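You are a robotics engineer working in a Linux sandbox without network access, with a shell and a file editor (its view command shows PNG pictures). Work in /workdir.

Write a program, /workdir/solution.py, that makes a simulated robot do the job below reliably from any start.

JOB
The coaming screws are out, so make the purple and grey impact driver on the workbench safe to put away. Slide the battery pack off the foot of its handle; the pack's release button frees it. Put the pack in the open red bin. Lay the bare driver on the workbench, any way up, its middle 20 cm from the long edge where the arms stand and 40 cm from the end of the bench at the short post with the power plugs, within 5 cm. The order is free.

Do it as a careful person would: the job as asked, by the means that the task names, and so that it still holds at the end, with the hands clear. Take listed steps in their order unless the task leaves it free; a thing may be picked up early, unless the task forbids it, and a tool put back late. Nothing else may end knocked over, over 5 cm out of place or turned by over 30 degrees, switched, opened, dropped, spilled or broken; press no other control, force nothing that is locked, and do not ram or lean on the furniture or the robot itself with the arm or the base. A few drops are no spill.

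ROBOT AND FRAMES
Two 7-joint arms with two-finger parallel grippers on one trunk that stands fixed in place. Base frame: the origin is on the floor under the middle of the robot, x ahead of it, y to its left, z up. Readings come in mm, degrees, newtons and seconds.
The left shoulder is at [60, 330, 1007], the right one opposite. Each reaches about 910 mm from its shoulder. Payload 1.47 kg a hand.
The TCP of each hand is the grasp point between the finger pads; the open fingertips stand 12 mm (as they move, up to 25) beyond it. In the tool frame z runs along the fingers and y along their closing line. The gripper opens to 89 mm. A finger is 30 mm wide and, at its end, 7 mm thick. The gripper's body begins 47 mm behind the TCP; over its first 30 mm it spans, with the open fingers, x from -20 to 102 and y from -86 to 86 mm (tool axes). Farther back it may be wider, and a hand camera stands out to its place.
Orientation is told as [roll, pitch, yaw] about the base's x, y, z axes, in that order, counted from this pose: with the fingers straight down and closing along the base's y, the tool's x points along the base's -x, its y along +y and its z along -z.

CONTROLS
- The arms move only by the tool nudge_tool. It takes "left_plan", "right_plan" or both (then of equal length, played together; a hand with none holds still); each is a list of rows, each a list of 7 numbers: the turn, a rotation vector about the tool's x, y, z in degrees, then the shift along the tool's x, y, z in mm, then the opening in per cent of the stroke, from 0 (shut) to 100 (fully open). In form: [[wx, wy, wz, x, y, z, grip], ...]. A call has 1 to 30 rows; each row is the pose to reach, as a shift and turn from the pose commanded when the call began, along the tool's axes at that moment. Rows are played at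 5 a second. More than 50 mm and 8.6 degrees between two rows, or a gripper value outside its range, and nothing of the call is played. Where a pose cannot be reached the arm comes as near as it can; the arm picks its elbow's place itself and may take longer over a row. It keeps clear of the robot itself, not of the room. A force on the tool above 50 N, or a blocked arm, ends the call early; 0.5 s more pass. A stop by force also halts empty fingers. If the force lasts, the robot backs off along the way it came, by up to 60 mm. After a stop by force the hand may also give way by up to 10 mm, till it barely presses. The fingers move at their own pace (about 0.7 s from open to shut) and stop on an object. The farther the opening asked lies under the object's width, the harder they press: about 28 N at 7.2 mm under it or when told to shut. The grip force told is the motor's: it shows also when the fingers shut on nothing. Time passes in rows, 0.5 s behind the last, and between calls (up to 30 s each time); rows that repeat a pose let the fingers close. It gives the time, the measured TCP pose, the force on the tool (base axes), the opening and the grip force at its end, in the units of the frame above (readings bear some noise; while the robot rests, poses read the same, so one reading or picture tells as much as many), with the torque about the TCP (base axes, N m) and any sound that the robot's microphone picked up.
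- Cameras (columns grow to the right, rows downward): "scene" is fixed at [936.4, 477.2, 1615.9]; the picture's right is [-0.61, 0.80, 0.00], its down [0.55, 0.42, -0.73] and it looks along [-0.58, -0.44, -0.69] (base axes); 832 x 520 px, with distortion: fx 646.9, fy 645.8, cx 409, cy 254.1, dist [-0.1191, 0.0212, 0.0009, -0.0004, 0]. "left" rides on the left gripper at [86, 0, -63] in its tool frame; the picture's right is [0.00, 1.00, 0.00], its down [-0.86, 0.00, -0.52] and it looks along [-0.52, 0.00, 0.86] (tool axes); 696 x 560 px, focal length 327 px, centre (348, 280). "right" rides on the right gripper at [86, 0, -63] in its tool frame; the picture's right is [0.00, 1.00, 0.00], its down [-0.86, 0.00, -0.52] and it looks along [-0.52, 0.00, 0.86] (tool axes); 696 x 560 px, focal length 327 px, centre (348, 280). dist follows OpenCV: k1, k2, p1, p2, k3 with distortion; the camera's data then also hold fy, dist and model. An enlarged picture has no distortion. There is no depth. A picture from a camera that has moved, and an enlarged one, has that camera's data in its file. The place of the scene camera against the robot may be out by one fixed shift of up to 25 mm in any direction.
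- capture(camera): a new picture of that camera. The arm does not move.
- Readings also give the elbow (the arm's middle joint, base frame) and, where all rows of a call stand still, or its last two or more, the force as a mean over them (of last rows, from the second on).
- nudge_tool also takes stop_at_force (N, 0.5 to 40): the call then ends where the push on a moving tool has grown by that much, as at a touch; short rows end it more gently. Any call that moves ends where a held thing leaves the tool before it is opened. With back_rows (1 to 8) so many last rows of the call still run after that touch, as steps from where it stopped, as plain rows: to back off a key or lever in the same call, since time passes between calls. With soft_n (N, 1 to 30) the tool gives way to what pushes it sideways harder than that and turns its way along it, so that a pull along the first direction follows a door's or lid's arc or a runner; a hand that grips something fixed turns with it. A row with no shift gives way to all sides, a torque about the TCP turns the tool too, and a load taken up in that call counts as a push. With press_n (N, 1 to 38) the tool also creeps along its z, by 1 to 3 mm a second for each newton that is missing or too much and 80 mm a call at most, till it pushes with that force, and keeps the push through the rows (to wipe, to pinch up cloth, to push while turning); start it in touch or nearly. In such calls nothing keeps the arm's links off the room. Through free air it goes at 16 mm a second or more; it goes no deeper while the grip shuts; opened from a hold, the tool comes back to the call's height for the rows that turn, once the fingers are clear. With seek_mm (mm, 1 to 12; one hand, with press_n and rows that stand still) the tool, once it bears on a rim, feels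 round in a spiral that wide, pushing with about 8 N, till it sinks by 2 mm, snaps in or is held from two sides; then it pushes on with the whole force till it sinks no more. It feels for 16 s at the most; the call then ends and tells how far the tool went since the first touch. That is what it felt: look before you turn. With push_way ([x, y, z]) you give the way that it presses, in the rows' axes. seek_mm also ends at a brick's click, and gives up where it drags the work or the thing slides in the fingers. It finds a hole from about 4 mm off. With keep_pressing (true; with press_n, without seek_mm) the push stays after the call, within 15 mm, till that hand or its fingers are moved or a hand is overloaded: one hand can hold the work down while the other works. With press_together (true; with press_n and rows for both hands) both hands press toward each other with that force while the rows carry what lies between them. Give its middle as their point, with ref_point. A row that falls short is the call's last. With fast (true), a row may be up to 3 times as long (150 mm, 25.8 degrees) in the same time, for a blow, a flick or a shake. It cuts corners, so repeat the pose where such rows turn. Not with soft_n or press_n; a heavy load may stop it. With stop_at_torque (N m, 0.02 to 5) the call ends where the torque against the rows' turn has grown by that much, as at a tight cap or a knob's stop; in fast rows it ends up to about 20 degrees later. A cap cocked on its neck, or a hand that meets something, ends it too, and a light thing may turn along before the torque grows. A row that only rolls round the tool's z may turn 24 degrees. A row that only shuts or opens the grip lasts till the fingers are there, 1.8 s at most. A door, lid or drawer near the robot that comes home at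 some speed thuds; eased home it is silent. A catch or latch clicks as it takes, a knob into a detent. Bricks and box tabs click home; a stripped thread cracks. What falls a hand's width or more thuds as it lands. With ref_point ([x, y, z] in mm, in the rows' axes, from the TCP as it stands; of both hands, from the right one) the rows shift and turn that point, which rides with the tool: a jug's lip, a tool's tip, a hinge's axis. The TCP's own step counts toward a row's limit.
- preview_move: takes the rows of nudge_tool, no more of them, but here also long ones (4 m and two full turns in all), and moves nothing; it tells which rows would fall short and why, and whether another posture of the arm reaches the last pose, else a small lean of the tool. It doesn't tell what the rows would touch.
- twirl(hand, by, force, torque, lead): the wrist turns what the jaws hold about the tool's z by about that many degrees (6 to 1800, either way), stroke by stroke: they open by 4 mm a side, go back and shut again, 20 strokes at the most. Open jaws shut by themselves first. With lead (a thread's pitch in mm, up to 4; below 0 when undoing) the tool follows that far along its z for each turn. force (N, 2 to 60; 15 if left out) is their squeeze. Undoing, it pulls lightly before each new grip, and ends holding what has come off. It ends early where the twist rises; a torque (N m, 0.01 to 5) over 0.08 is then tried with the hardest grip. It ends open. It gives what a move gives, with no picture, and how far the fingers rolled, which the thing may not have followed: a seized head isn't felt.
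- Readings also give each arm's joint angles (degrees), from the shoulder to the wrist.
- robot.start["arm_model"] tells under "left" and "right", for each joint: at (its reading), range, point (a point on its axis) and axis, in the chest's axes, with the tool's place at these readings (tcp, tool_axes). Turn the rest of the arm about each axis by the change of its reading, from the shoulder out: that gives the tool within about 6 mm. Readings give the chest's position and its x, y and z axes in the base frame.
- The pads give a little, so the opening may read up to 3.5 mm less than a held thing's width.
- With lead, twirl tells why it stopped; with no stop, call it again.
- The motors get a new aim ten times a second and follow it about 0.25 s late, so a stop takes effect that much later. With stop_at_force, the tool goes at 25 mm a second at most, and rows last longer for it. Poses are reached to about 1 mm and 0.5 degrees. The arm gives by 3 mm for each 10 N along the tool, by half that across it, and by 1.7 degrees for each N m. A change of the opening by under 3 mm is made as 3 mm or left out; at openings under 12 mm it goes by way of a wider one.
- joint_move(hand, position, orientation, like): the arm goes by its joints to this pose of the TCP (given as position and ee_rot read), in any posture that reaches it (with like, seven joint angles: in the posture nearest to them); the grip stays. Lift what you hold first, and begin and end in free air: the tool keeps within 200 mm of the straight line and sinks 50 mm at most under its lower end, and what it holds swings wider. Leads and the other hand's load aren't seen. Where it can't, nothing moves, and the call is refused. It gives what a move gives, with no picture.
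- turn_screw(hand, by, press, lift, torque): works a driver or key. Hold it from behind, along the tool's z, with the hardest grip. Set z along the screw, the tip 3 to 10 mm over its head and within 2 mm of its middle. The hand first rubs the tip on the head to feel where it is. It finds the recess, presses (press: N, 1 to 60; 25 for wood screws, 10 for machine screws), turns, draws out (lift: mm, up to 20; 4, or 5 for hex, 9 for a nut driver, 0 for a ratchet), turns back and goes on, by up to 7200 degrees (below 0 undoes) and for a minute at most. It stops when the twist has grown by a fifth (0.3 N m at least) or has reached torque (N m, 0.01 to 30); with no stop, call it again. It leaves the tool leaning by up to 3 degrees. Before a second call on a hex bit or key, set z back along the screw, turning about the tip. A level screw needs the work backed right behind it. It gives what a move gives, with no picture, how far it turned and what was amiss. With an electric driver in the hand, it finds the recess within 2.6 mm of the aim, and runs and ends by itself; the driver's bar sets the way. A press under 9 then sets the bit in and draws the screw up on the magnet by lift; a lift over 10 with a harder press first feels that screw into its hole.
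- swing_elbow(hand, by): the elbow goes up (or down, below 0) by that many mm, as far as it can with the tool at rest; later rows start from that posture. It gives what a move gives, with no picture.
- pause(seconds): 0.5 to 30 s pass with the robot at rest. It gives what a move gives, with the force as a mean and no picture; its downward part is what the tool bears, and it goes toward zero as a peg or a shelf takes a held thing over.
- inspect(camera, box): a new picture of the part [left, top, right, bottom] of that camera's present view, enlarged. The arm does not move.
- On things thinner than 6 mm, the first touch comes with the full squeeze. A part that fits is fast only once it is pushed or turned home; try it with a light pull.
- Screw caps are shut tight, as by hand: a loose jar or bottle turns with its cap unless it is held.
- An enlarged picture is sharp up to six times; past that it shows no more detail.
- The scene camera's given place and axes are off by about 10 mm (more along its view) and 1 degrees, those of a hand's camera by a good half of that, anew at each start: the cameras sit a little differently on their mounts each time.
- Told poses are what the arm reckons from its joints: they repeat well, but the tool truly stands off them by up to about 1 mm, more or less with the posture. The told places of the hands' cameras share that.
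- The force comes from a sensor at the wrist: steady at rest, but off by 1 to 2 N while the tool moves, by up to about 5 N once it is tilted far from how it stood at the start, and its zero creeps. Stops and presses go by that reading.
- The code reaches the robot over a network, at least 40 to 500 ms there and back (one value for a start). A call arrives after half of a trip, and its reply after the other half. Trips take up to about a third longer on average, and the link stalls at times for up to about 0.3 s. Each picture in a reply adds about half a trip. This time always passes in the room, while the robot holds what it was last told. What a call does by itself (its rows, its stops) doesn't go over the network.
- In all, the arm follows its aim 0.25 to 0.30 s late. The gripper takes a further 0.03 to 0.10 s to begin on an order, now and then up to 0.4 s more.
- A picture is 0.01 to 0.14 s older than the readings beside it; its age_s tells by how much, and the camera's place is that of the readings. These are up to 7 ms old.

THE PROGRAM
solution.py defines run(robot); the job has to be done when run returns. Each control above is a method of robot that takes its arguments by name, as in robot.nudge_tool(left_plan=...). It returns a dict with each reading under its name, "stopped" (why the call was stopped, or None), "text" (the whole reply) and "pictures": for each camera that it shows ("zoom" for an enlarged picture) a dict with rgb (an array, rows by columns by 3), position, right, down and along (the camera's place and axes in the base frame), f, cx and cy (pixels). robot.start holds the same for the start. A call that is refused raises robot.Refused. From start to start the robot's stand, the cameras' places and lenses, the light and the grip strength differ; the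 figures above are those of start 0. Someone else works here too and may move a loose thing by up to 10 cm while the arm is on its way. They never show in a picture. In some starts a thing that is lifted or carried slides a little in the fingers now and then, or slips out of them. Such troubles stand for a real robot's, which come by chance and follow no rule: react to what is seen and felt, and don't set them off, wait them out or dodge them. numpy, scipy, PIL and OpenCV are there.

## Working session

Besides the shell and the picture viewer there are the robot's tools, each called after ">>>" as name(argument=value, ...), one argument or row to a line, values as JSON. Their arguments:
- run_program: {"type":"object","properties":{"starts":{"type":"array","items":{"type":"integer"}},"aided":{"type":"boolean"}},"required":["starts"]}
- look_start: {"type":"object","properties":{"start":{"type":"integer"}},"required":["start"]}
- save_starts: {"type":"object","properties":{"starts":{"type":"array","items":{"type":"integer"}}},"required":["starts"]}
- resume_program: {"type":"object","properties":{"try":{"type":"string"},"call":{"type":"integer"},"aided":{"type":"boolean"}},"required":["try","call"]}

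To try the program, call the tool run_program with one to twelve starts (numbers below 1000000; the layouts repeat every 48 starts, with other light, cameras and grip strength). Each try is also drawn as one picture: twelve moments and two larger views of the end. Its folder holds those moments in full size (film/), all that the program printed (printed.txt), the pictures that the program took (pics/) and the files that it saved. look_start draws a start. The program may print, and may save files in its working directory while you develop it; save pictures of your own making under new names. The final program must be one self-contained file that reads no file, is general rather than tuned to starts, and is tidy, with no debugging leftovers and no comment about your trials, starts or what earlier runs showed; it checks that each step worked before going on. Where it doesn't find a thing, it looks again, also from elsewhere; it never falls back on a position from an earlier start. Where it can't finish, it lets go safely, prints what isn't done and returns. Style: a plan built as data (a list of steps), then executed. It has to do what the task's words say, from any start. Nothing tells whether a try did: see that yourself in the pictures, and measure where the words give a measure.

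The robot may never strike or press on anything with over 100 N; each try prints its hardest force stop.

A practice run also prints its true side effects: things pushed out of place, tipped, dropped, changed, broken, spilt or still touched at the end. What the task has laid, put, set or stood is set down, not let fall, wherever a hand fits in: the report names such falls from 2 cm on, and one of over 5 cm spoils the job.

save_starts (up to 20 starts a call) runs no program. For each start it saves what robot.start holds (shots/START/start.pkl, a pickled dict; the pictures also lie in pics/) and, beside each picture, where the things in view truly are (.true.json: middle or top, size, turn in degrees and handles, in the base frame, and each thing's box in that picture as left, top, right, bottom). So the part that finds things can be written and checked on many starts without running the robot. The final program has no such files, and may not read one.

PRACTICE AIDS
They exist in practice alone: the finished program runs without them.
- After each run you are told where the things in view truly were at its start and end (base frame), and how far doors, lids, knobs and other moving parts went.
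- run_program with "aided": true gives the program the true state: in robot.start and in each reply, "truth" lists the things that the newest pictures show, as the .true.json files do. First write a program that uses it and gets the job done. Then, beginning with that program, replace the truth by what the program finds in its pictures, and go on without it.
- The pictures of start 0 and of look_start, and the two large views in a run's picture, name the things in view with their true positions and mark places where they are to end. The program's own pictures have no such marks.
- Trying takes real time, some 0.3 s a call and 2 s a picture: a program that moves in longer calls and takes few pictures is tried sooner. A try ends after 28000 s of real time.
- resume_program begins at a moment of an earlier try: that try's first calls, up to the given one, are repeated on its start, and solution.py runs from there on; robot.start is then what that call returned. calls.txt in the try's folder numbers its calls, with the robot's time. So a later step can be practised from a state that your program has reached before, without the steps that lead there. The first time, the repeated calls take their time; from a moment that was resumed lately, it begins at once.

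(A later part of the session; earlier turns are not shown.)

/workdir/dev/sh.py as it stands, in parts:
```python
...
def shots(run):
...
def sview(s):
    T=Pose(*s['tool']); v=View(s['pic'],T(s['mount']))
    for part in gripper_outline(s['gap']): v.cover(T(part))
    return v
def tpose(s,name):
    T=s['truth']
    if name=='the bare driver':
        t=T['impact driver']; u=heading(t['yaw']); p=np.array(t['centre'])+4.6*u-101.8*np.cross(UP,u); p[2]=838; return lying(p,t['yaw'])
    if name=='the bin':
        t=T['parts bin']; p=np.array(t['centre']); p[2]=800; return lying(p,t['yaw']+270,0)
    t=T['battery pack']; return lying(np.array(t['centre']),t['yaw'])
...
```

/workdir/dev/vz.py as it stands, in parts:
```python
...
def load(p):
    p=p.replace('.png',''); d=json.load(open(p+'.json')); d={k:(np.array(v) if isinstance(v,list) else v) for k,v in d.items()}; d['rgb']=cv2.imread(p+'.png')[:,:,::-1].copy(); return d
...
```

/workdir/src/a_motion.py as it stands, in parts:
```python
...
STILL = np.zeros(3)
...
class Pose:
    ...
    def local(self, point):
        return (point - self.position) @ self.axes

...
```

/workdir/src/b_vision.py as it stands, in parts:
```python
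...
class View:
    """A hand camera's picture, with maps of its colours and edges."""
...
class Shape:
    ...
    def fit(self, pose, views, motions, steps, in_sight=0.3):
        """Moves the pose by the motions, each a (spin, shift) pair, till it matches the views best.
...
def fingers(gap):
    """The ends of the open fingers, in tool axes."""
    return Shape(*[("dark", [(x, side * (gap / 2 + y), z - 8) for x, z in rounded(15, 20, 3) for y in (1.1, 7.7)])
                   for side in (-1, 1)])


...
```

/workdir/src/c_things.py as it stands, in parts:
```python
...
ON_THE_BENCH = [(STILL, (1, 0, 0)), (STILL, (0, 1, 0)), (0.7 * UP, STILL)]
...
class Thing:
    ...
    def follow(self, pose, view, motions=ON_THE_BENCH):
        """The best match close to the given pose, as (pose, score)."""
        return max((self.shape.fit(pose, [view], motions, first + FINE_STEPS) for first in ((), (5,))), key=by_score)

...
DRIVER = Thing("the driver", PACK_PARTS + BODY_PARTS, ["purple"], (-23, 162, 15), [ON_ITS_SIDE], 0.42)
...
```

```bash
cd /workdir && cat src/e_steps.py
```

```text
# ---------------------------------------------------------------- the steps

FROM_LONG_EDGE, FROM_PLUG_END = 200.0, 400.0
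DRIVER_MIDDLE = (-4.6, 101.8, 0)
WORK_HEADING = -120.0
LIFT = 12.0
BUTTON_EDGE = (61.5, 9.5, 0)
PACK_BACK = (-57, 3, 2)
PRESS = 41.0
BIN_FLOOR, BIN_RIM = 3.0, 125.0


def survey(cell):
    """Calibrates the hand cameras, finds the bench's corner at the plug end and feels the height of its top."""
    for hand in (cell.left, cell.right):
        for lookout in [hand.pose] + hand.lookouts():
            hand.travel(lookout)
            if hand.calibrate():
                break
        else:
            raise Trouble(f"the {hand.side} camera does not show its fingers")
    hand, views = cell.right, []
    for x, y, side in ((520, -260, 65), (460, -350, 40)):
        hand.travel(Pose((x, y, cell.top + 370), tool_axes(heading(side))))
        views.append(hand.look())
    corner = bench_corner(views, cell.top)
    cell.note("bench", views, corner, 0)
    above = Pose(corner(110, 330, tip_reach(STROKE) + 40), hand.pose.axes)
    hand.go(above)
    require(hand.move(above.shifted(-80 * UP), step=2.5, stop_at_force=4), "the bench top was not felt")
    touched = hand.pose.position[2] - tip_reach(STROKE)
    require(abs(touched - cell.top) < 25, "something lies where the bench top was to be felt")
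    cell.top, cell.corner = touched, corner
    hand.travel(hand.lookouts()[1])


def bench_known(cell):
    return cell.corner is not None


def handle_grasp(hand):
    """Aims across the handle, between the foot and the trigger, with the camera over the head."""
    def aim(driver):
        v = driver.direction(1)
        point = driver(-20, 77, 0)
        lean = hand.lean_to_reach(point)
        return Pose(point, tool_axes(turn(-4.5 * UP) @ v, lean - v * max(0.0, lean @ v - 0.05)))
    return aim


def look_at_driver(cell, thing):
    return cell.hover(thing, cell.right, handle_grasp(cell.right))


def carry_driver(cell, thing, goal):
    """Takes the driver by its handle and carries it just over the bench to the pose goal(its pose)."""
    hand = cell.right
    pose = cell.grasp(thing, hand, handle_grasp(hand), (36, 54))
    start = hand.pose
    end = start.carried(pose, goal(pose))
    hand.go(start.shifted(UP * (LIFT + 3)), step=6)
    hand.go(Pose(end.position + UP * LIFT, start.axes), step=18, rest=0)
    hand.go(end.shifted(UP * LIFT), twist=6)
    require(hand.holding, f"{thing.name} has left the fingers")
    hand.move(end.shifted(-4 * UP), step=3, stop_at_force=16)
    cell.let_go(hand)
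    cell.places[thing] = goal(pose)


def work_place(cell):
    """Where the left hand can get at the pack's back, clear of the bin, and the right hand at its button."""
    y = min(-125.0, cell.places[BIN](BIN.shape.corners)[:, 1].min() - 265)
    x = np.clip(cell.corner(125, y - cell.corner.position[1], 0)[0], 485, 535)
    axes, height = DRIVER.rests[0]
    return Pose((x, y, cell.top + height), turn(UP * WORK_HEADING) @ axes)


def bring_driver(cell):
    carry_driver(cell, DRIVER, lambda _: work_place(cell))


def driver_at_work_place(cell):
    if cell.unlatched:
        return True
    cell.left.park()
    cell.find(BIN, cell.left)
    return look_at_driver(cell, DRIVER).near(work_place(cell), 25, 10)


def release_latch(cell):
    """Props the pack's back, holds its button in and rocks the same fingertip onto the nose of the foot."""
    left, right = cell.left, cell.right
    driver = cell.places[DRIVER]
    u, v = driver.direction(0), driver.direction(1)
    prop_axes = tool_axes(-u, -0.35 * v - 0.25 * u)
    prop_spot = np.array([-15, 0, tip_reach(0)])
    finger_axes = turn(8 * UP) @ tool_axes(v, 0.7 * u)
    overlap = (8, 11, 5)[cell.presses % 3]
    finger_spot = np.array([overlap - 15, math.copysign(STROKE / 2, finger_axes[:, 1] @ u), tip_reach(STROKE)])

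    def prop(back):
        return Pose(driver(PACK_BACK) - back * u - prop_axes @ prop_spot, prop_axes)

    def finger(ahead):
        return Pose(driver(BUTTON_EDGE) + ahead * u - finger_axes @ finger_spot, finger_axes)

    right.go(finger(40).shifted(110 * UP))
    right.raise_elbow()
    left.opening = 0
    left.travel(prop(18).shifted(140 * UP))
    for hand, ready in ((left, prop(18)), (right, finger(18))):
        hand.go(ready, slack=5, step=5, rest=2, stop_at_force=8)
    driver = cell.confirm(DRIVER, right)
    left.go(prop(0), step=4)
    right.go(finger(6), step=4, rest=2)

    cell.presses += 1
    cell.sounds.clear()
    unloaded, rocked = right.force, 0
    try:
        right.move(finger(-16), step=3, rest=2)
        for _ in range(24):
            if cell.heard("pop") or rocked > 36:
                break
            tool, push = right.pose, (right.force - unloaded) @ u
            span = tool(finger_spot) - left.pose(prop_spot) - driver(BUTTON_EDGE) + driver(PACK_BACK)
            require(span @ u > -25, "the pack is not between the fingertips")
            require(cell.heard("click") or push < 16, "the release button did not click")
            rock = 3 if push > PRESS - 8 else 0
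            drift = span - u * (span @ u)
            spot = tool(finger_spot) - 0.6 * drift - u * np.clip(1.4 * (PRESS - push), -15, 18 if cell.heard("click") else 6)
            axes = turn(rock * UP) @ tool.axes
            stopped = right.move(Pose(spot - axes @ finger_spot, axes), step=3, twist=1, rest=2)
            require(cell.heard("pop") or not stopped, f"the press was stopped: {stopped}")
            rocked += rock
            cell.note("rock", rocked, right.force - unloaded, drift, span @ u)
    finally:
        push = max(0.0, (right.force - unloaded) @ u)
        shares = np.arange(1, 13) / 12
        cell.call("nudge_tool", **{
            hand.side + "_plan": hand.rows(hand.pose, [hand.pose.shifted(way * share) for share in shares])
            for hand, way in ((left, -u * (push + 12)), (right, u * (0.7 * push + 30)))})
        cell.unlatched = cell.heard("pop")
        cell.places[BODY] = driver
    right.rise()
    left.park()


def pack_offset(cell):
    """How far the pack is from its seat on the foot."""
    body = look_at_driver(cell, BODY)
    pack, score = PACK.follow(body, cell.right.look())
    cell.places[PACK] = pack if score > PACK.least_score else cell.find(PACK, cell.right)
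    cell.note("offset", np.linalg.norm(cell.places[PACK].position - body.position))
    return np.linalg.norm(cell.places[PACK].position - body.position)


def pack_unlatched(cell):
    cell.unlatched = cell.unlatched or (cell.presses > 0 and pack_offset(cell) > 10)
    return cell.unlatched


def slide_off(cell):
    """Draws the foot back along the pack's rails till the pack stands free."""
    hand = cell.right
    body = cell.grasp(BODY, hand, handle_grasp(hand), (36, 54))
    u, v = body.direction(0), body.direction(1)
    start = hand.pose
    for way in (-35 * u + 6 * v, -62 * u + 32 * v):
        hand.go(start.shifted(way + UP), slack=20, step=5, stop_at_force=15)
    cell.let_go(hand)
    cell.places[BODY] = body.shifted(way)
    cell.unlatched = pack_offset(cell) > 8


def pack_off_foot(cell):
    cell.separated = cell.separated or pack_offset(cell) > 60
    return cell.separated


def pack_top(pack):
    return level(pack.position) + UP * pack(Shape(*PACK_PARTS[:2]).corners)[:, 2].max()


def pack_grasp(hand):
    """Aims across the top of the pack, leaning so that the camera rides high."""
    outward = hand.cell.places[PACK].position - hand.shoulder

    def aim(pack):
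        length = pack.direction(0) * math.copysign(1, pack.axes[:, 0] @ outward)
        depth = 2 if abs(pack.axes[2, 1]) > 0.7 else 12
        return Pose(pack_top(pack) - depth * UP, tool_axes(length, -0.34 * length))
    return aim


def room_to_grasp(cell, pack):
    return cell.room(pack_grasp(cell.left)(pack)(OPEN_HAND), (BIN, BODY))


def draw_pack_out(cell, pack):
    """Sets the shut fingertips on the pack and draws it away from the bin, the driver and the bench's edge."""
    def merit(way):
        on_the_way, there = pack.shifted(0.3 * way), pack.shifted(way)
        return (2 * min(cell.room(on_the_way(PACK.shape.corners), (BIN, BODY)), 10)
                + min(room_to_grasp(cell, there), cell.inset(there.position) - 60))

    hand, box = cell.left, cell.places[BIN]
    way = max((65 * heading(degrees) for degrees in range(0, 360, 20)), key=merit)
    nearest = box(np.clip(box.local(pack.position), BIN.shape.corners.min(0), BIN.shape.corners.max(0)))
    require(np.linalg.norm(level(pack.position - nearest)) > 5, "the pack lies on the bin's wall")
    away = unit(level(pack.position - nearest))
    axes = tool_axes(away, 0.2 * away)
    touch = Pose(pack_top(pack) - tip_reach(0) * axes[:, 2], axes)
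    hand.opening = 0
    hand.travel(touch.shifted(130 * UP))
    hand.move(touch.shifted(-15 * UP), step=4, stop_at_force=4)
    require(hand.pose.near(touch, 25, 10), "the fingers do not get down to the pack")
    hand.move(hand.pose.shifted(way), step=5, press_n=6)
    cell.note("drawn", way, hand.force, hand.pose.position - touch.position)
    cell.places[PACK] = pack.shifted(way)
    cell.let_go(hand)


def make_room(cell):
    """Sees to it that the open hand fits round the pack."""
    for _ in range(4):
        pack = cell.hover(PACK, cell.left, pack_grasp(cell.left))
        cell.note("room", room_to_grasp(cell, pack))
        if room_to_grasp(cell, pack) > cell.margin:
            return
        draw_pack_out(cell, pack)
    raise Trouble("there is no room for the fingers round the pack")


def over_bin(height):
    """Aims over the bin's middle, with the fingers closing along its length and the camera clear of its rim."""
    def aim(box):
        across = box.direction(1) * math.copysign(1, box.axes[0, 1])
        return Pose(box(0, 0, height), tool_axes(across, -0.34 * across))
    return aim


def stow_pack(cell):
    """Stands the pack across the bin, where the leaning hand clears the walls.

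    If it is lost on the way, it is looked for round the middle of the stretch covered."""
    hand = cell.left
    cell.right.park()
    make_room(cell)
    pack = cell.grasp(PACK, hand, pack_grasp(hand), (28, 82))
    held_at = hand.pose.position[2] - cell.top
    try:
        hand.go(hand.pose.shifted(UP * (BIN_RIM + 40)), step=15)
        cell.note("weight", hand.force, hand.gap)
        box = cell.hover(BIN, hand, over_bin(held_at + BIN_RIM + 40), back=0)
        hand.go(over_bin(held_at + BIN_RIM + 20)(box), step=10)
        require(hand.holding, "the pack has left the fingers")
        floor = over_bin(held_at + BIN_FLOOR)(box)
        if not hand.move(floor.shifted(14 * UP), step=5, rest=0, stop_at_force=8):
            hand.move(floor.shifted(-8 * UP), step=2, stop_at_force=6)
        cell.note("down", hand.pose.position - floor.position, hand.force)
        require(hand.pose.near(floor, 45, 10), "the pack does not go down into the bin")
    finally:
        cell.places[PACK] = pack.shifted(level(hand.pose.position - pack.position) / 2)
    hand.set_fingers(min(STROKE, hand.gap + 22))
    hand.go(hand.pose.shifted(130 * UP), step=15)
    hand.opening = STROKE


def pack_in_bin(cell):
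    """Looks down into the bin: the pack hides a part of its red floor."""
    box = cell.hover(BIN, cell.left, over_bin(80), back=190)
    redness = cell.left.look().redness(box(block(range(-98, 106, 3), range(-64, 65, 3), [10])))
    cell.note("hidden floor", np.mean(redness < 0.4 * np.percentile(redness, 75)))
    return np.mean(redness < 0.4 * np.percentile(redness, 75)) > 0.06


def way_to_place(cell, body):
    return level(cell.corner(FROM_LONG_EDGE, FROM_PLUG_END, 0) - body(DRIVER_MIDDLE))


def lay_driver(cell):
    carry_driver(cell, BODY, lambda body: body.shifted(way_to_place(cell, body)))


def driver_at_place(cell):
    return np.linalg.norm(way_to_place(cell, look_at_driver(cell, BODY))) < 18


def hands_clear(cell):
    return all(hand.pose.near(hand.lookouts()[0], 40, 40) for hand in (cell.left, cell.right))


# ---------------------------------------------------------------- the plan

Step = namedtuple("Step", "task action is_done")

PLAN = [
    Step("find the bench's edges and height", survey, bench_known),
    Step("lay the driver between the hands", bring_driver, driver_at_work_place),
    Step("free the pack with its release button", release_latch, pack_unlatched),
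    Step("slide the pack off the foot", slide_off, pack_off_foot),
    Step("put the pack in the red bin", stow_pack, pack_in_bin),
    Step("lay the bare driver at its place", lay_driver, driver_at_place),
    Step("take the hands clear", Cell.clear_hands, hands_clear),
]
ROUNDS = 12


def run(robot):
    """Works through the plan; after a setback, clears the hands and goes over it again."""
    cell = Cell(robot)
    for _ in range(ROUNDS):
        pending = list(PLAN)
        try:
            for step in PLAN:
                if not step.is_done(cell):
                    step.action(cell)
                    require(step.is_done(cell), "the check afterwards failed")
                pending.remove(step)
            print("Done: the pack is in the bin and the bare driver lies at its place.")
            return
        except (Trouble, robot.Refused) as trouble:
            print(f"Setback in the step '{pending[0].task}': {trouble}.")
        with contextlib.suppress(Trouble, robot.Refused):
            cell.clear_hands()
    print("Not done: " + "; ".join(step.task for step in pending) + ".")
```

```bash
cd /workdir && cat dev/tail.py && cat dev/sh.py && cat dev/t29.py && ls runs | tail -30
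```

```text
# ======== dev only
import pickle
np.set_printoptions(precision=1, suppress=True, linewidth=200)
LOG = open('log.txt', 'w'); SHOTS = []; TRUTH = {}; LAST = {}
def log(*a): print(*a, file=LOG, flush=True)
def yaw_of(p): return math.degrees(math.atan2(p.axes[1, 0], p.axes[0, 0]))
def true_pose(name):
    if name == 'the bare driver':
        t = TRUTH.get('impact driver')
        if t:
            u = heading(t['yaw']); return np.array(t['centre']) + 4.6 * u - 101.8 * np.cross(UP, u) + 6 * UP, t['yaw'], t['tilt']
    t = TRUTH.get({'the bin': 'parts bin'}.get(name, 'battery pack'))
    if t: return np.array(t['centre']), t['yaw'] + (270 if name == 'the bin' else 0), t['tilt']
_call = Cell.call
def call(self, control, **kw):
    r = _call(self, control, **kw)
    for x in r.get('truth') or []: TRUTH[x['name']] = x
    LAST['cell'] = self
    if control == 'capture':
        h = getattr(self, kw['camera']); p = dict(r['pictures'][h.side]); p['rgb'] = cv2.imencode('.png', p['rgb'])[1]
        LAST['shot'] = dict(pic=p, side=h.side, gap=h.gap, mount=h.camera_mount, tool=(h.pose.position, h.pose.axes), truth=dict(TRUTH), seen=[x['name'] for x in r.get('truth') or []], uses=[], clock=self.readings['clock'])
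        SHOTS.append(LAST['shot'])
    else:
        for h in (self.left, self.right):
            if h.side + '_plan' in kw or kw.get('hand') == h.side:
                log(f"{r['clock']:.0f}", control[:5], h.side[0], h.pose.position.round(), 'yaw', round(h.tilt_and_yaw(h.pose.axes)[1]), 'F', h.force, 'g', h.gap, 'q', h.reading('joint angles').round().astype(int), 'elb', h.reading('elbow').round().astype(int), (r['stopped'] or '')[:150], *[l for l in r['text'].split('\n') if l.startswith('heard')])
    return r
Cell.call = call
def report(kind, name, pose, score):
    t = true_pose(name); e = ''
    if pose is not None and t:
        d = pose.position - t[0]; u = heading(t[1]); e = f"err u {d @ u:.1f} v {d @ np.cross(UP, u):.1f} yaw {(yaw_of(pose) - t[1] + 180) % 360 - 180:.1f} tilt {t[2]}"
    log('   ', kind, f'#{len(SHOTS) - 1}', name, f'{score:.2f}', '' if pose is None else (pose.position.round(), round(yaw_of(pose))), e)
    if 'shot' in LAST: LAST['shot']['uses'].append((kind, name, None if pose is None else (pose.position, pose.axes), score))
def wrap(kind):
    f = getattr(Thing, kind)
    def g(self, *a, **k):
        pose, score = f(self, *a, **k); report(kind, self.name, pose, score); return pose, score
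    setattr(Thing, kind, g)
wrap('follow'); wrap('search')
def note(self, what, *a):
    if what == 'bench':
        t = TRUTH.get('staging bench top'); a = (a[1].position, round(yaw_of(a[1]), 1), round(a[2], 2), t and a[1].position - np.array(t['top']) + [211, 670, 0])
    log('  *', what, *a)
Cell.note = note
_run = run
def run(robot):
    try: _run(robot)
    finally:
        pickle.dump(SHOTS, open('shots.pkl', 'wb'))
        c = LAST['cell']; print('top', round(c.top, 1), 'cams', c.left.camera_mount - [86, 0, -63], c.right.camera_mount - [86, 0, -63], 'presses', c.presses)
exec(open('/workdir/dev/vz.py').read())
def shots(run):
    S=pickle.load(open(glob.glob(f'/workdir/runs/{run}*/shots.pkl')[0],'rb'))
    for s in S: s['pic']['rgb']=cv2.imdecode(s['pic']['rgb'],1)
    M={}
    for s in S:
        if s['side'] not in M:
            v=View(s['pic'],s['pic']['position']); po,sc=fingers(s['gap']).fit(Pose(*s['tool']),[v],[(STILL,a) for a in v.axes],(4,2,1,.5,.25)); M[s['side']]=po.local(v.origin)
        s['mount']=M[s['side']]
    return S
def sview(s):
    T=Pose(*s['tool']); v=View(s['pic'],T(s['mount']))
    for part in gripper_outline(s['gap']): v.cover(T(part))
    return v
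def tpose(s,name):
    T=s['truth']
    if name=='the bare driver':
        t=T['impact driver']; u=heading(t['yaw']); p=np.array(t['centre'])+4.6*u-101.8*np.cross(UP,u); p[2]=838; return lying(p,t['yaw'])
    if name=='the bin':
        t=T['parts bin']; p=np.array(t['centre']); p[2]=800; return lying(p,t['yaw']+270,0)
    t=T['battery pack']; return lying(np.array(t['centre']),t['yaw'])
TH={t.name:t for t in (DRIVER,BODY,PACK,BIN)}
exec(open('/workdir/dev/sh.py').read())
for run in ['026_start6','026_start8','026_start9','026_start10','026_start12','026_start13','027_start14','027_start15','027_start16','027_start17','027_start18','027_start19','027_start20','027_start21']:
    S=shots(run)
    s=[s for s in S if [u[:2] for u in s['uses']]==[('follow','the driver')]][-1]
    u=s['uses'][0]; tp=tpose(s,'the driver'); v=sview(s)
    po,sc=DRIVER.follow(Pose(*u[2]).shifted([1.5,-2,0]),v)
    f=lambda p:tp.local(p((61.5,9.5,0)))[:2]-[61.5,9.5]
    print(run,round(u[3],2),f(Pose(*u[2])),round(sc,2),f(po))
024_start1
025_start0
025_start2
025_start4
025_start7
026_start10
026_start12
026_start13
026_start6
026_start8
026_start9
027_start14
027_start15
027_start16
027_start17
027_start18
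027_start19
027_start20
027_start21
028_start17
029_start17
030_start17
031_start17
032_start17
033_start17
034_start22
034_start23
034_start24
034_start25
034_start26
```

```bash
cd /workdir && grep -n "" runs/034_start24/log.txt | cut -c1-200 | sed -n 60,130p; cat runs/034_start24/printed.txt
```

```text
60:  * rock 9 [-19.  -36.   -3.5] [ 0.5 -0.3 -1.6] -6.7277247909931805
61:134 nudge r [ 528. -120.  872.] yaw -192 F [-14.2 -35.6  -5.8] g 89.1 q [ 22  10  -7 127  50  40 -11] elb [ 156 -297 1287] 
62:  * rock 12 [-14.  -35.8  -5.6] [-0.3  0.1 -1.8] -6.674572395279459
63:136 nudge r [ 529. -118.  873.] yaw -189 F [-15.6 -40.5  -3.2] g 89.1 q [ 22  10  -7 126  49  42 -12] elb [ 158 -296 1286] 
64:  * rock 15 [-15.4 -40.7  -3. ] [ 2.5 -1.4  0.1] -6.650990449462367
65:138 nudge r [ 526. -117.  873.] yaw -186 F [ -9.3 -38.   -5.2] g 89.1 q [ 22  10  -7 126  48  43 -15] elb [ 158 -297 1286] 
66:  * rock 18 [ -9.1 -38.2  -5. ] [ 4.6 -2.5  1.2] -6.760845181295882
67:140 nudge r [ 518. -109.  870.] yaw -182 F [-19.6 -38.8  -2.4] g 89.1 q [ 22  11  -6 125  47  46 -16] elb [ 162 -295 1284]  heard: pop
68:  * rock 21 [-19.4 -39.   -2.2] [ 4.2 -2.3  1.3] -6.92094577532545
69:143 nudge l [573. -12. 858.] yaw 239 F [-1.6  0.8 -0.7] g 0.0 q [ 40  25  -9 110  34  30  64] elb [ 196  228 1252] 
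70:143 nudge r [ 495. -138.  876.] yaw -180 F [-0.1  0.  -0.2] g 88.3 q [ 19   6  -7 131  50  47 -25] elb [ 138 -310 1294] 
71:145 nudge r [ 495. -138.  995.] yaw -180 F [-0.1  0.  -0.4] g 88.3 q [ 18  -5  -7 124  39  60 -10] elb [  86 -329 1304] 
72:147 nudge l [572. -12. 995.] yaw 239 F [-1.4  0.3 -0.6] g 0.0 q [ 42  14 -13 102  22  47  76] elb [ 158  258 1279] 
73:150 nudge l [ 541.  360. 1120.] yaw 230 F [0.3 0.  0.1] g 88.7 q [ 22   2 -27  90   1  89  46] elb [ 122  330 1298] 
74:153 nudge r [ 585. -149. 1004.] yaw -214 F [-0.2  0.  -0.4] g 88.3 q [24 15 -5 92  2 73 52] elb [ 179 -283 1276] 
75:    search #12 the bare driver 0.61 (array([532., -90., 838.]), -120) err u 4.7 v 0.1 yaw 0.6 tilt 87
76:    follow #12 the bare driver 0.43 (array([ 525., -103.,  838.]), -115) err u 19.9 v 0.5 yaw 5.9 tilt 87
77:156 nudge r [ 608. -112. 1003.] yaw -215 F [-0.2  0.2 -0.4] g 88.3 q [25 23 -4 80  2 77 56] elb [ 211 -264 1255] 
78:    search #13 the bare driver 0.62 (array([532., -90., 838.]), -120) err u 4.6 v 0.1 yaw 0.7 tilt 87
79:    follow #13 the bare driver 0.61 (array([532., -90., 838.]), -120) err u 4.9 v -0.3 yaw 0.9 tilt 87
80:    follow #14 the pack 0.54 (array([512., -99., 838.]), -134) err u 2.0 v 2.1 yaw -0.4 tilt 86
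81:  * offset 22.098868749327423
82:    search #15 the bare driver 0.61 (array([532., -90., 838.]), -120) err u 4.6 v 0.1 yaw 0.7 tilt 87
83:    follow #15 the bare driver 0.61 (array([532., -90., 838.]), -120) err u 4.6 v 0.1 yaw 0.7 tilt 87
84:163 nudge r [ 609. -111.  907.] yaw -215 F [ 0.   0.1 -0.2] g 88.3 q [25 26 -4 92  2 62 55] elb [ 222 -259 1247] 
85:    follow #16 the bare driver 0.61 (array([533., -89., 838.]), -120) err u 3.9 v 0.2 yaw 0.7 tilt 87
86:168 nudge r [ 609. -112.  834.] yaw -215 F [0.1 0.1 0. ] g 88.3 q [25 31 -4 96  2 52 56] elb [ 240 -250 1230] 
87:170 nudge r [ 609. -111.  835.] yaw -215 F [1.3 2.  1.4] g 45.2 q [25 31 -4 96  2 52 55] elb [ 240 -250 1230] 
88:172 nudge r [631. -87. 835.] yaw -215 F [-1.9 -3.   2.2] g 45.2 q [26 37 -4 87  2 56 57] elb [ 258 -237 1208] 
89:175 nudge r [668. -71. 835.] yaw -215 F [-0.5 -0.2 -2.4] g 45.2 q [25 46 -3 73  2 62 56] elb [ 284 -228 1175] 
90:177 nudge r [668. -71. 837.] yaw -214 F [0.  0.1 0.1] g 66.9 q [25 45 -3 73  2 61 56] elb [ 282 -228 1177] 
91:178 nudge r [668. -71. 887.] yaw -214 F [ 0.3 -0.1 -0.4] g 66.9 q [25 42 -3 70  2 67 56] elb [ 274 -232 1189] 
92:180 nudge r [668. -71. 994.] yaw -215 F [ 0.1  0.  -0.5] g 88.7 q [25 42 -3 53  2 85 57] elb [ 274 -234 1191] 
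93:181 nudge r [ 647.  -82. 1003.] yaw -215 F [ 0.2  0.  -0.9] g 88.7 q [26 27 -4 77  2 69 57] elb [ 223 -256 1245] 
94:    search #17 the bare driver 0.59 (array([589., -54., 838.]), -119) err u 3.9 v 0.0 yaw -0.0 tilt 87
95:    follow #17 the bare driver 0.59 (array([589., -54., 838.]), -119) err u 3.3 v 0.3 yaw -0.2 tilt 87
96:    follow #18 the pack 0.27 (array([603., -70., 838.]), -120) err u -82.5 v 47.5 yaw 13.6 tilt 86
97:    search #19 the pack 0.59 (array([511., -99., 838.]), 46) err u 2.5 v 1.6 yaw 179.6 tilt 86
98:    follow #19 the pack 0.61 (array([511., -99., 838.]), -135) err u 3.0 v 1.6 yaw -0.7 tilt 86
99:  * offset 89.99242168608859
100:    search #20 the bare driver 0.58 (array([590., -54., 838.]), -119) err u 3.2 v 0.4 yaw -0.3 tilt 87
101:    follow #20 the bare driver 0.58 (array([589., -54., 838.]), -119) err u 3.9 v 0.0 yaw -0.0 tilt 87
102:    follow #21 the pack 0.27 (array([604., -70., 838.]), -120) err u -82.2 v 47.9 yaw 14.0 tilt 86
103:    search #22 the pack 0.60 (array([511., -99., 838.]), 46) err u 2.6 v 1.6 yaw 179.7 tilt 86
104:    follow #22 the pack 0.61 (array([511., -99., 838.]), -135) err u 3.0 v 1.6 yaw -0.7 tilt 86
105:  * offset 90.75760766006022
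106:198 nudge l [ 458.  298. 1060.] yaw 180 F [-0.1 -0.1 -0.6] g 88.7 q [ 32 -33 -22 135 -18  58  20] elb [ -30  410 1279] 
107:    search #23 the bin 0.62 (array([518., 300., 800.]), 90) err u -0.2 v 1.5 yaw -0.2 tilt 0
108:    follow #23 the bin 0.61 (array([519., 300., 800.]), 90) err u -0.0 v 1.5 yaw -0.1 tilt 0
109:  * hidden floor 0.0
110:204 nudge r [ 541. -360. 1119.] yaw -230 F [-0.2  0.1 -0.5] g 88.7 q [ 10   2 -14  90   1  88  46] elb [ 121 -332 1298] 
111:208 nudge l [ 471. -139. 1025.] yaw 225 F [ 0.9 -0.2  0. ] g 88.7 q [ 51  35   8  60 -23  90 104] elb [ 186  161 1217] 
112:    search #25 the pack 0.62 (array([513., -97., 838.]), -134) err u -0.3 v 1.1 yaw -0.4 tilt 86
113:    follow #25 the pack 0.62 (array([513., -97., 838.]), -134) err u -0.2 v 1.3 yaw -0.4 tilt 86
114:  * room 24.782294767271075
115:    search #26 the pack 0.62 (array([513., -97., 838.]), -134) err u -0.3 v 1.1 yaw -0.4 tilt 86
116:    follow #26 the pack 0.62 (array([513., -97., 838.]), -134) err u -0.3 v 1.1 yaw -0.4 tilt 86
117:216 nudge l [ 497. -112.  932.] yaw 226 F [ 0.7 -0.2  0.2] g 88.7 q [ 47  34   6  77 -23  74 106] elb [ 195  174 1222] 
118:    follow #27 the pack 0.22 (array([498., -95., 838.]), -130) err u -7.7 v 44.0 yaw 0.1 tilt 0
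119:220 nudge l [ 497. -112.  995.] yaw 226 F [ 0.5 -0.2  0.3] g 88.7 q [ 48  33   6  69 -22  82 103] elb [ 191  176 1226] 
120:224 nudge l [ 541.  361. 1120.] yaw 230 F [ 0.  -0.1  0. ] g 88.7 q [ 11   2 -15  89   1  89  46] elb [ 123  332 1298] 
121:227 nudge l [ 457.  299. 1059.] yaw 180 F [-0.4  0.  -0.3] g 88.7 q [ 21 -32 -12 136 -11  56  13] elb [ -39  379 1283] 
122:    search #28 the bin 0.62 (array([518., 300., 800.]), 90) err u -0.0 v 1.6 yaw -0.1 tilt 0
123:    follow #28 the bin 0.62 (array([518., 300., 800.]), 90) err u 0.2 v 1.5 yaw -0.2 tilt 0
124:  * hidden floor 0.0
125:233 nudge l [ 475. -136. 1026.] yaw 226 F [ 1.  -0.1  0.8] g 88.7 q [ 44  36  20  59 -30  92 107] elb [ 202  168 1213] 
126:    search #30 the pack 0.62 (array([459., -73., 822.]), -130) err u -0.2 v 0.1 yaw -0.1 tilt 0
127:    follow #30 the pack 0.22 (array([491., -97., 838.]), -132) err u -2.2 v 39.9 yaw -1.7 tilt 0
128:242 nudge l [ 494.  -31. 1003.] yaw 50 F [-0.7  0.3  0.2] g 88.7 q [-11  29  56  89  -5  74 -87] elb [ 231  320 1250] 
129:244 swing l [ 494.  -30. 1003.] yaw 50 F [-0.5  0.1  0.5] g 88.7 q [  8  21  30  88   9  75 -96] elb [ 203  284 1264] 
130:    search #31 the pack 0.65 (array([459., -72., 822.]), -130) err u -1.0 v -0.6 yaw 0.2 tilt 0
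Setback in the step 'put the pack in the red bin': the pack has moved.
Done: the pack is in the bin and the bare driver lies at its place.
top 800.2 cams [-2.5 -0.1  2.7] [ 3.4 -0.6 -2.8] presses 1
```

```bash
cd /workdir && grep -n -E "follow|search" runs/034_start25/log.txt | cut -c1-200; cat runs/034_start25/printed.txt; cat dev/vz.py
```

```text
9:    search #4 the bin 0.64 (array([517., 351., 800.]), 91) err u 0.9 v 2.6 yaw 0.8 tilt 0
10:    search #5 the driver 0.52 (array([671.,   4., 838.]), 44) err u 5.2 v 4.2 yaw -0.4 tilt 87
12:    search #6 the driver 0.56 (array([672.,  -1., 838.]), 44) err u 2.6 v 0.3 yaw -0.1 tilt 87
13:    follow #6 the driver 0.56 (array([672.,  -1., 838.]), 44) err u 2.6 v 0.3 yaw -0.1 tilt 87
14:    search #7 the driver 0.55 (array([672.,  -1., 838.]), 44) err u 2.9 v 0.6 yaw -0.1 tilt 87
15:    follow #7 the driver 0.55 (array([672.,  -1., 838.]), 44) err u 2.9 v 0.6 yaw -0.1 tilt 87
17:    follow #8 the driver 0.54 (array([670.,  -2., 838.]), 44) err u 0.8 v 0.5 yaw -0.1 tilt 87
27:    search #9 the bin 0.64 (array([517., 351., 800.]), 91) err u 1.0 v 2.7 yaw 0.9 tilt 0
28:    follow #9 the bin 0.64 (array([517., 351., 800.]), 91) err u 0.9 v 2.6 yaw 0.8 tilt 0
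32:    search #10 the driver 0.61 (array([ 507., -126.,  838.]), -120) err u 2.0 v -0.9 yaw -0.3 tilt 87
33:    follow #10 the driver 0.61 (array([ 507., -127.,  838.]), -120) err u 2.2 v -0.6 yaw -0.3 tilt 87
40:    follow #11 the driver 0.49 (array([ 512., -126.,  838.]), -123) err u -0.2 v 3.0 yaw -3.4 tilt 87
50:    search #12 the bin 0.64 (array([518., 351., 800.]), 91) err u 1.2 v 2.3 yaw 0.9 tilt 0
51:    follow #12 the bin 0.64 (array([518., 351., 800.]), 91) err u 1.4 v 2.3 yaw 0.9 tilt 0
53:    search #13 the driver 0.60 (array([ 507., -126.,  838.]), -120) err u 1.9 v -1.4 yaw -0.3 tilt 87
54:    follow #13 the driver 0.60 (array([ 507., -126.,  838.]), -120) err u 1.9 v -1.4 yaw -0.3 tilt 87
59:    follow #14 the driver 0.50 (array([ 511., -126.,  838.]), -123) err u 0.2 v 2.3 yaw -2.5 tilt 87
87:    search #15 the bare driver 0.58 (array([532., -87., 838.]), -122) err u 3.6 v -1.3 yaw -0.1 tilt 87
88:    follow #15 the bare driver 0.42 (array([ 526., -101.,  838.]), -117) err u 18.6 v 0.8 yaw 5.2 tilt 87
90:    search #16 the bare driver 0.59 (array([532., -87., 838.]), -122) err u 3.1 v -1.6 yaw 0.2 tilt 87
91:    follow #16 the bare driver 0.59 (array([532., -87., 838.]), -122) err u 3.1 v -1.6 yaw 0.2 tilt 87
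92:    follow #17 the pack 0.53 (array([513., -97., 838.]), -134) err u 1.5 v 0.3 yaw -0.9 tilt 86
94:    search #18 the bare driver 0.60 (array([532., -87., 838.]), -122) err u 3.1 v -1.6 yaw 0.2 tilt 87
95:    follow #18 the bare driver 0.60 (array([532., -87., 838.]), -122) err u 3.1 v -1.6 yaw 0.2 tilt 87
97:    follow #19 the bare driver 0.55 (array([534., -85., 838.]), -122) err u 0.9 v -0.8 yaw -0.1 tilt 87
106:    search #20 the bare driver 0.57 (array([590., -50., 838.]), -121) err u 3.2 v -1.7 yaw -0.1 tilt 87
107:    follow #20 the bare driver 0.57 (array([591., -50., 838.]), -121) err u 3.2 v -1.4 yaw -0.1 tilt 87
108:    follow #21 the pack 0.27 (array([604., -67., 838.]), -123) err u -82.5 v 46.5 yaw 10.5 tilt 86
109:    search #22 the pack 0.52 (array([513., -98., 838.]), -134) err u 1.9 v 0.8 yaw -1.4 tilt 86
110:    follow #22 the pack 0.59 (array([513., -98., 838.]), -134) err u 1.9 v 0.8 yaw -1.4 tilt 86
112:    search #23 the bare driver 0.58 (array([590., -51., 838.]), -121) err u 3.5 v -1.7 yaw -0.1 tilt 87
113:    follow #23 the bare driver 0.58 (array([590., -50., 838.]), -121) err u 3.2 v -1.7 yaw -0.1 tilt 87
114:    follow #24 the pack 0.26 (array([604., -68., 838.]), -122) err u -82.2 v 46.6 yaw 11.2 tilt 86
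115:    search #25 the pack 0.53 (array([513., -98., 838.]), 46) err u 1.8 v 0.5 yaw 179.4 tilt 86
116:    follow #25 the pack 0.59 (array([513., -98., 838.]), -134) err u 2.3 v 0.9 yaw -1.3 tilt 86
119:    search #26 the bin 0.59 (array([518., 352., 800.]), 91) err u 1.6 v 1.7 yaw 0.6 tilt 0
120:    follow #26 the bin 0.59 (array([518., 352., 800.]), 91) err u 1.6 v 1.7 yaw 0.6 tilt 0
124:    search #28 the pack 0.62 (array([513., -96., 838.]), -133) err u 0.4 v -0.9 yaw 0.4 tilt 86
125:    follow #28 the pack 0.62 (array([513., -96., 838.]), -133) err u 0.4 v -0.9 yaw 0.4 tilt 86
128:    search #29 the pack 0.63 (array([515., -97., 838.]), -133) err u -0.1 v 1.4 yaw 0.3 tilt 86
129:    follow #29 the pack 0.63 (array([515., -97., 838.]), -133) err u -0.5 v 1.5 yaw 0.1 tilt 86
131:    search #30 the pack 0.63 (array([515., -97., 838.]), -133) err u -0.3 v 1.5 yaw 0.3 tilt 86
132:    follow #30 the pack 0.63 (array([515., -97., 838.]), -133) err u -0.1 v 1.4 yaw 0.3 tilt 86
134:    follow #31 the pack 0.61 (array([515., -97., 838.]), -133) err u 0.3 v 1.2 yaw 0.3 tilt 86
140:    search #32 the bin 0.55 (array([519., 351., 800.]), 91) err u 1.2 v 0.7 yaw 0.9 tilt 0
141:    follow #32 the bin 0.55 (array([519., 351., 800.]), 91) err u 1.2 v 0.7 yaw 0.9 tilt 0
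149:    search #33 the bin 0.58 (array([519., 352., 800.]), 91) err u 1.8 v 1.1 yaw 0.6 tilt 0
150:    follow #33 the bin 0.58 (array([519., 352., 800.]), 91) err u 1.6 v 1.1 yaw 0.6 tilt 0
153:    search #35 the bare driver 0.56 (array([591., -51., 838.]), -121) err u 3.3 v -1.4 yaw -0.1 tilt 87
154:    follow #35 the bare driver 0.56 (array([591., -51., 838.]), -121) err u 3.3 v -1.4 yaw -0.1 tilt 87
155:    search #36 the bare driver 0.55 (array([591., -51., 838.]), -121) err u 3.3 v -1.4 yaw -0.1 tilt 87
156:    follow #36 the bare driver 0.55 (array([591., -51., 838.]), -121) err u 3.3 v -1.4 yaw -0.1 tilt 87
158:    follow #37 the bare driver 0.54 (array([593., -50., 838.]), -121) err u 1.7 v 0.0 yaw -0.1 tilt 87
169:    search #38 the bare driver 0.59 (array([ 493., -158.,  838.]), -119) err u 2.3 v -1.0 yaw -0.4 tilt 87
170:    follow #38 the bare driver 0.59 (array([ 493., -158.,  838.]), -119) err u 2.3 v -1.0 yaw -0.4 tilt 87
Setback in the step 'free the pack with its release button': the driver has moved.
Done: the pack is in the bin and the bare driver lies at its place.
top 800.3 cams [-2.8  1.3 -5.6] [ 1.4  1.4 -6.9] presses 1
import glob,json,pickle,time,os
exec(''.join(open(f).read() for f in sorted(glob.glob('/workdir/src/[abc]_*.py'))))
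np.set_printoptions(precision=1, suppress=True, linewidth=200)
CAM_AT=np.array([86.0,0,-63]); CAM_R=np.array([[0,1.0,0],[-0.856,0,-0.517],[-0.517,0,0.856]])
def load(p):
    p=p.replace('.png',''); d=json.load(open(p+'.json')); d={k:(np.array(v) if isinstance(v,list) else v) for k,v in d.items()}; d['rgb']=cv2.imread(p+'.png')[:,:,::-1].copy(); return d
def toolpose(pic):
    R=Rotation.from_matrix(np.array([pic['right'],pic['down'],pic['along']]).T@CAM_R).as_matrix()
    return Pose(pic['position']-R@CAM_AT,R)
def draw(pic,view,items,box=None,s=2,g=.65):
    im=cv2.resize(np.uint8(255*(pic['rgb'][:,:,::-1]/255.)**g),None,fx=s,fy=s,interpolation=cv2.INTER_CUBIC)
    allp=[]
    for sh,po in items:
        (P,_,_),(Q,_,_)=sh.marks(po,view,3)
        for p in (view.project(P)+.5)*s: cv2.circle(im,(int(p[0]*8),int(p[1]*8)),6,(0,255,0),-1,cv2.LINE_AA,3); allp.append(p)
    if box=='auto':
        c=(np.min(allp,0)+np.max(allp,0))/2/s; return lambda w,h: cv2.getRectSubPix(im,(int(w*s),int(h*s)),tuple(c*s))
    return im if box is None else im[box[1]*s:box[3]*s,box[0]*s:box[2]*s]
def sheet(ims,cols):
    ims=ims+[0*ims[0]]*(-len(ims)%cols)
    cv2.imwrite('/workdir/dev/m.png',np.vstack([np.hstack(ims[i:i+cols]) for i in range(0,len(ims),cols)]))
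Z3=np.zeros(3)
def calib(pic,gap=88.7):
    v=View(pic);T=toolpose(pic);F=fingers(gap);mo=[(Z3,a) for a in v.axes]
    po,s=F.fit(T,[v],mo,(4,2,1,.5,.25))
    return -T.axes.T@(po.position-T.position),s
def cview(pic,off,gap=88.7):
    T=toolpose(pic); v=View(pic,T.axes@off)
    for part in gripper_outline(gap): v.cover(T(part))
    return v
def lying(p,yaw,tilt=-3): return Pose(p,turn(UP*yaw)@turn([tilt,0,0]))
```

```bash
cd /workdir && cat > dev/t40.py <<'EOF'
exec(open('/workdir/dev/sh.py').read())
import os
runs=[r for r in sorted(os.listdir('/workdir/runs')) if r[:3] in ('025','026','027','034')]
for run in runs:
    S=shots(run+'/'[:0]) if False else None
    S=pickle.load(open(f'/workdir/runs/{run}/shots.pkl','rb'))
    for s in S: s['pic']['rgb']=cv2.imdecode(s['pic']['rgb'],1)
    M={}
    for s in S:
        if s['side'] not in M:
            v=View(s['pic'],s['pic']['position']); po,sc=fingers(s['gap']).fit(Pose(*s['tool']),[v],[(STILL,a) for a in v.axes],(4,2,1,.5,.25)); M[s['side']]=po.local(v.origin)
        s['mount']=M[s['side']]
    idx=[i for i,s in enumerate(S) if [u[:2] for u in s['uses']]==[('follow','the driver')] and s['tool'][0][2]<890]
    for i in idx:
        s=S[i]; prev=[u for u in S[i-1]['uses'] if u[1]=='the driver']
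        if not prev: continue
        p0=Pose(*max(prev,key=lambda u:u[3])[2]); tp=tpose(s,'the driver'); v=sview(s)
        f=lambda p:np.r_[tp.local(p((61.5,9.5,0)))[:2]-[61.5,9.5],tp.local(p((-57,3,0)))[:2]-[-57,3]]
        a,sa=DRIVER.follow(p0,v); b,sb=DRIVER.follow(p0,v,ON_THE_BENCH[:2])
        print(run,i,'hover',f(p0),'| 3dof %.2f'%sa,f(a),'| 2dof %.2f'%sb,f(b))
EOF
python dev/t40.py
```

```text
025_start0 11 hover [-4.9 -0.  -5.   0.5] | 3dof 0.57 [0.7 0.4 0.6 0.6] | 2dof 0.57 [0.6 0.4 0.6 1. ]
025_start2 11 hover [-5.5 -0.6 -5.6  0.3] | 3dof 0.56 [1.1 0.3 1.1 0.3] | 2dof 0.56 [ 0.6 -0.   0.6  0.8]
025_start4 11 hover [-1.9 -0.1 -1.9  0.5] | 3dof 0.51 [2.  1.6 2.  3.1] | 2dof 0.51 [2.1 2.1 2.1 2.7]
025_start7 11 hover [ 2.1 -3.1  2.  -2. ] | 3dof 0.58 [ 1.4 -1.2  1.4 -0. ] | 2dof 0.58 [ 1.4 -1.2  1.4 -0. ]
026_start10 11 hover [-0.2 -1.3 -0.3  0.2] | 3dof 0.54 [ 1.  -0.8  0.8  2.2] | 2dof 0.53 [1.3 0.  1.2 1.5]
026_start12 11 hover [-0.4  0.8 -0.4  0.9] | 3dof 0.57 [0.5 0.7 0.5 1. ] | 2dof 0.57 [0.6 1.  0.6 1. ]
026_start13 11 hover [ 1.   1.4  1.1 -0.1] | 3dof 0.61 [ 0.8  0.3  0.8 -0.3] | 2dof 0.61 [ 1.   0.7  1.1 -0.8]
026_start6 11 hover [1.3 1.5 1.3 1.5] | 3dof 0.52 [1.5 0.8 1.4 2.2] | 2dof 0.51 [2.1 1.5 2.1 1.5]
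026_start8 11 hover [ 0.3 -0.1  0.4 -1.3] | 3dof 0.51 [0.8 1.4 0.8 2.2] | 2dof 0.51 [1.8 2.5 1.9 1.3]
026_start9 11 hover [-0.3 -1.6 -0.4  0.4] | 3dof 0.54 [ 1.2 -0.9  1.1  2.6] | 2dof 0.53 [2.1 0.2 2.  2.2]
027_start14 11 hover [2.4 2.6 2.4 2.1] | 3dof 0.55 [0.7 0.3 0.7 0.9] | 2dof 0.54 [1.2 0.8 1.2 0.2]
027_start15 11 hover [-2.5  0.6 -2.5  0.6] | 3dof 0.56 [ 0.   0.8 -0.1  2.2] | 2dof 0.56 [0.2 1.  0.2 1. ]
027_start16 11 hover [ 1.1 -0.4  1.1 -0.3] | 3dof 0.53 [1.1 0.8 1.  2. ] | 2dof 0.52 [1.3 1.3 1.3 1.4]
027_start17 11 hover [ 0.7 -2.2  0.6 -0.2] | 3dof 0.59 [-0.  -2.3 -0.2  1.2] | 2dof 0.58 [ 0.5 -1.9  0.4  0.2]
027_start18 11 hover [0.2 2.4 0.2 2.4] | 3dof 0.60 [0.1 0.6 0.1 0.9] | 2dof 0.59 [0.  0.7 0.  0.7]
027_start19 11 hover [-0.  -0.8 -0.1  1.3] | 3dof 0.51 [0.5 0.1 0.3 4.8] | 2dof 0.50 [1.7 1.8 1.6 3.9]
027_start20 11 hover [-0.8  2.1 -0.8  2.1] | 3dof 0.59 [0.5 0.6 0.5 0.6] | 2dof 0.59 [0.5 0.6 0.5 0.6]
027_start21 11 hover [ 0.5  0.6  0.6 -0.3] | 3dof 0.54 [ 0.   0.7 -0.   1.9] | 2dof 0.53 [1.1 1.6 1.2 0.7]
034_start22 11 hover [0.5 2.6 0.5 2. ] | 3dof 0.58 [0.2 0.9 0.2 0.9] | 2dof 0.58 [0.3 0.9 0.4 0.3]
034_start23 11 hover [ 0.2 -1.2  0.2 -1.2] | 3dof 0.59 [ 0.8 -1.5  0.8 -1.2] | 2dof 0.59 [ 0.9 -1.2  0.9 -1.2]
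034_start24 11 hover [ 2.9 -0.3  2.9 -0.2] | 3dof 0.59 [ 1.5 -1.2  1.4  0.3] | 2dof 0.57 [ 2.  -0.8  2.  -0.7]
034_start25 11 hover [ 2.1 -1.2  2.  -0.6] | 3dof 0.49 [ 0.3 -0.7  0.1  6.3] | 2dof 0.48 [4.7 2.2 4.7 2.8]
034_start25 14 hover [ 1.9 -1.7  1.9 -1.1] | 3dof 0.50 [ 0.6 -0.5  0.4  4.7] | 2dof 0.48 [4.  1.8 4.  2.4]
034_start26 11 hover [ 0.3 -2.8  0.2 -2.2] | 3dof 0.51 [ 1.8 -0.   1.7  2. ] | 2dof 0.51 [3.  0.5 3.  1.1]
```

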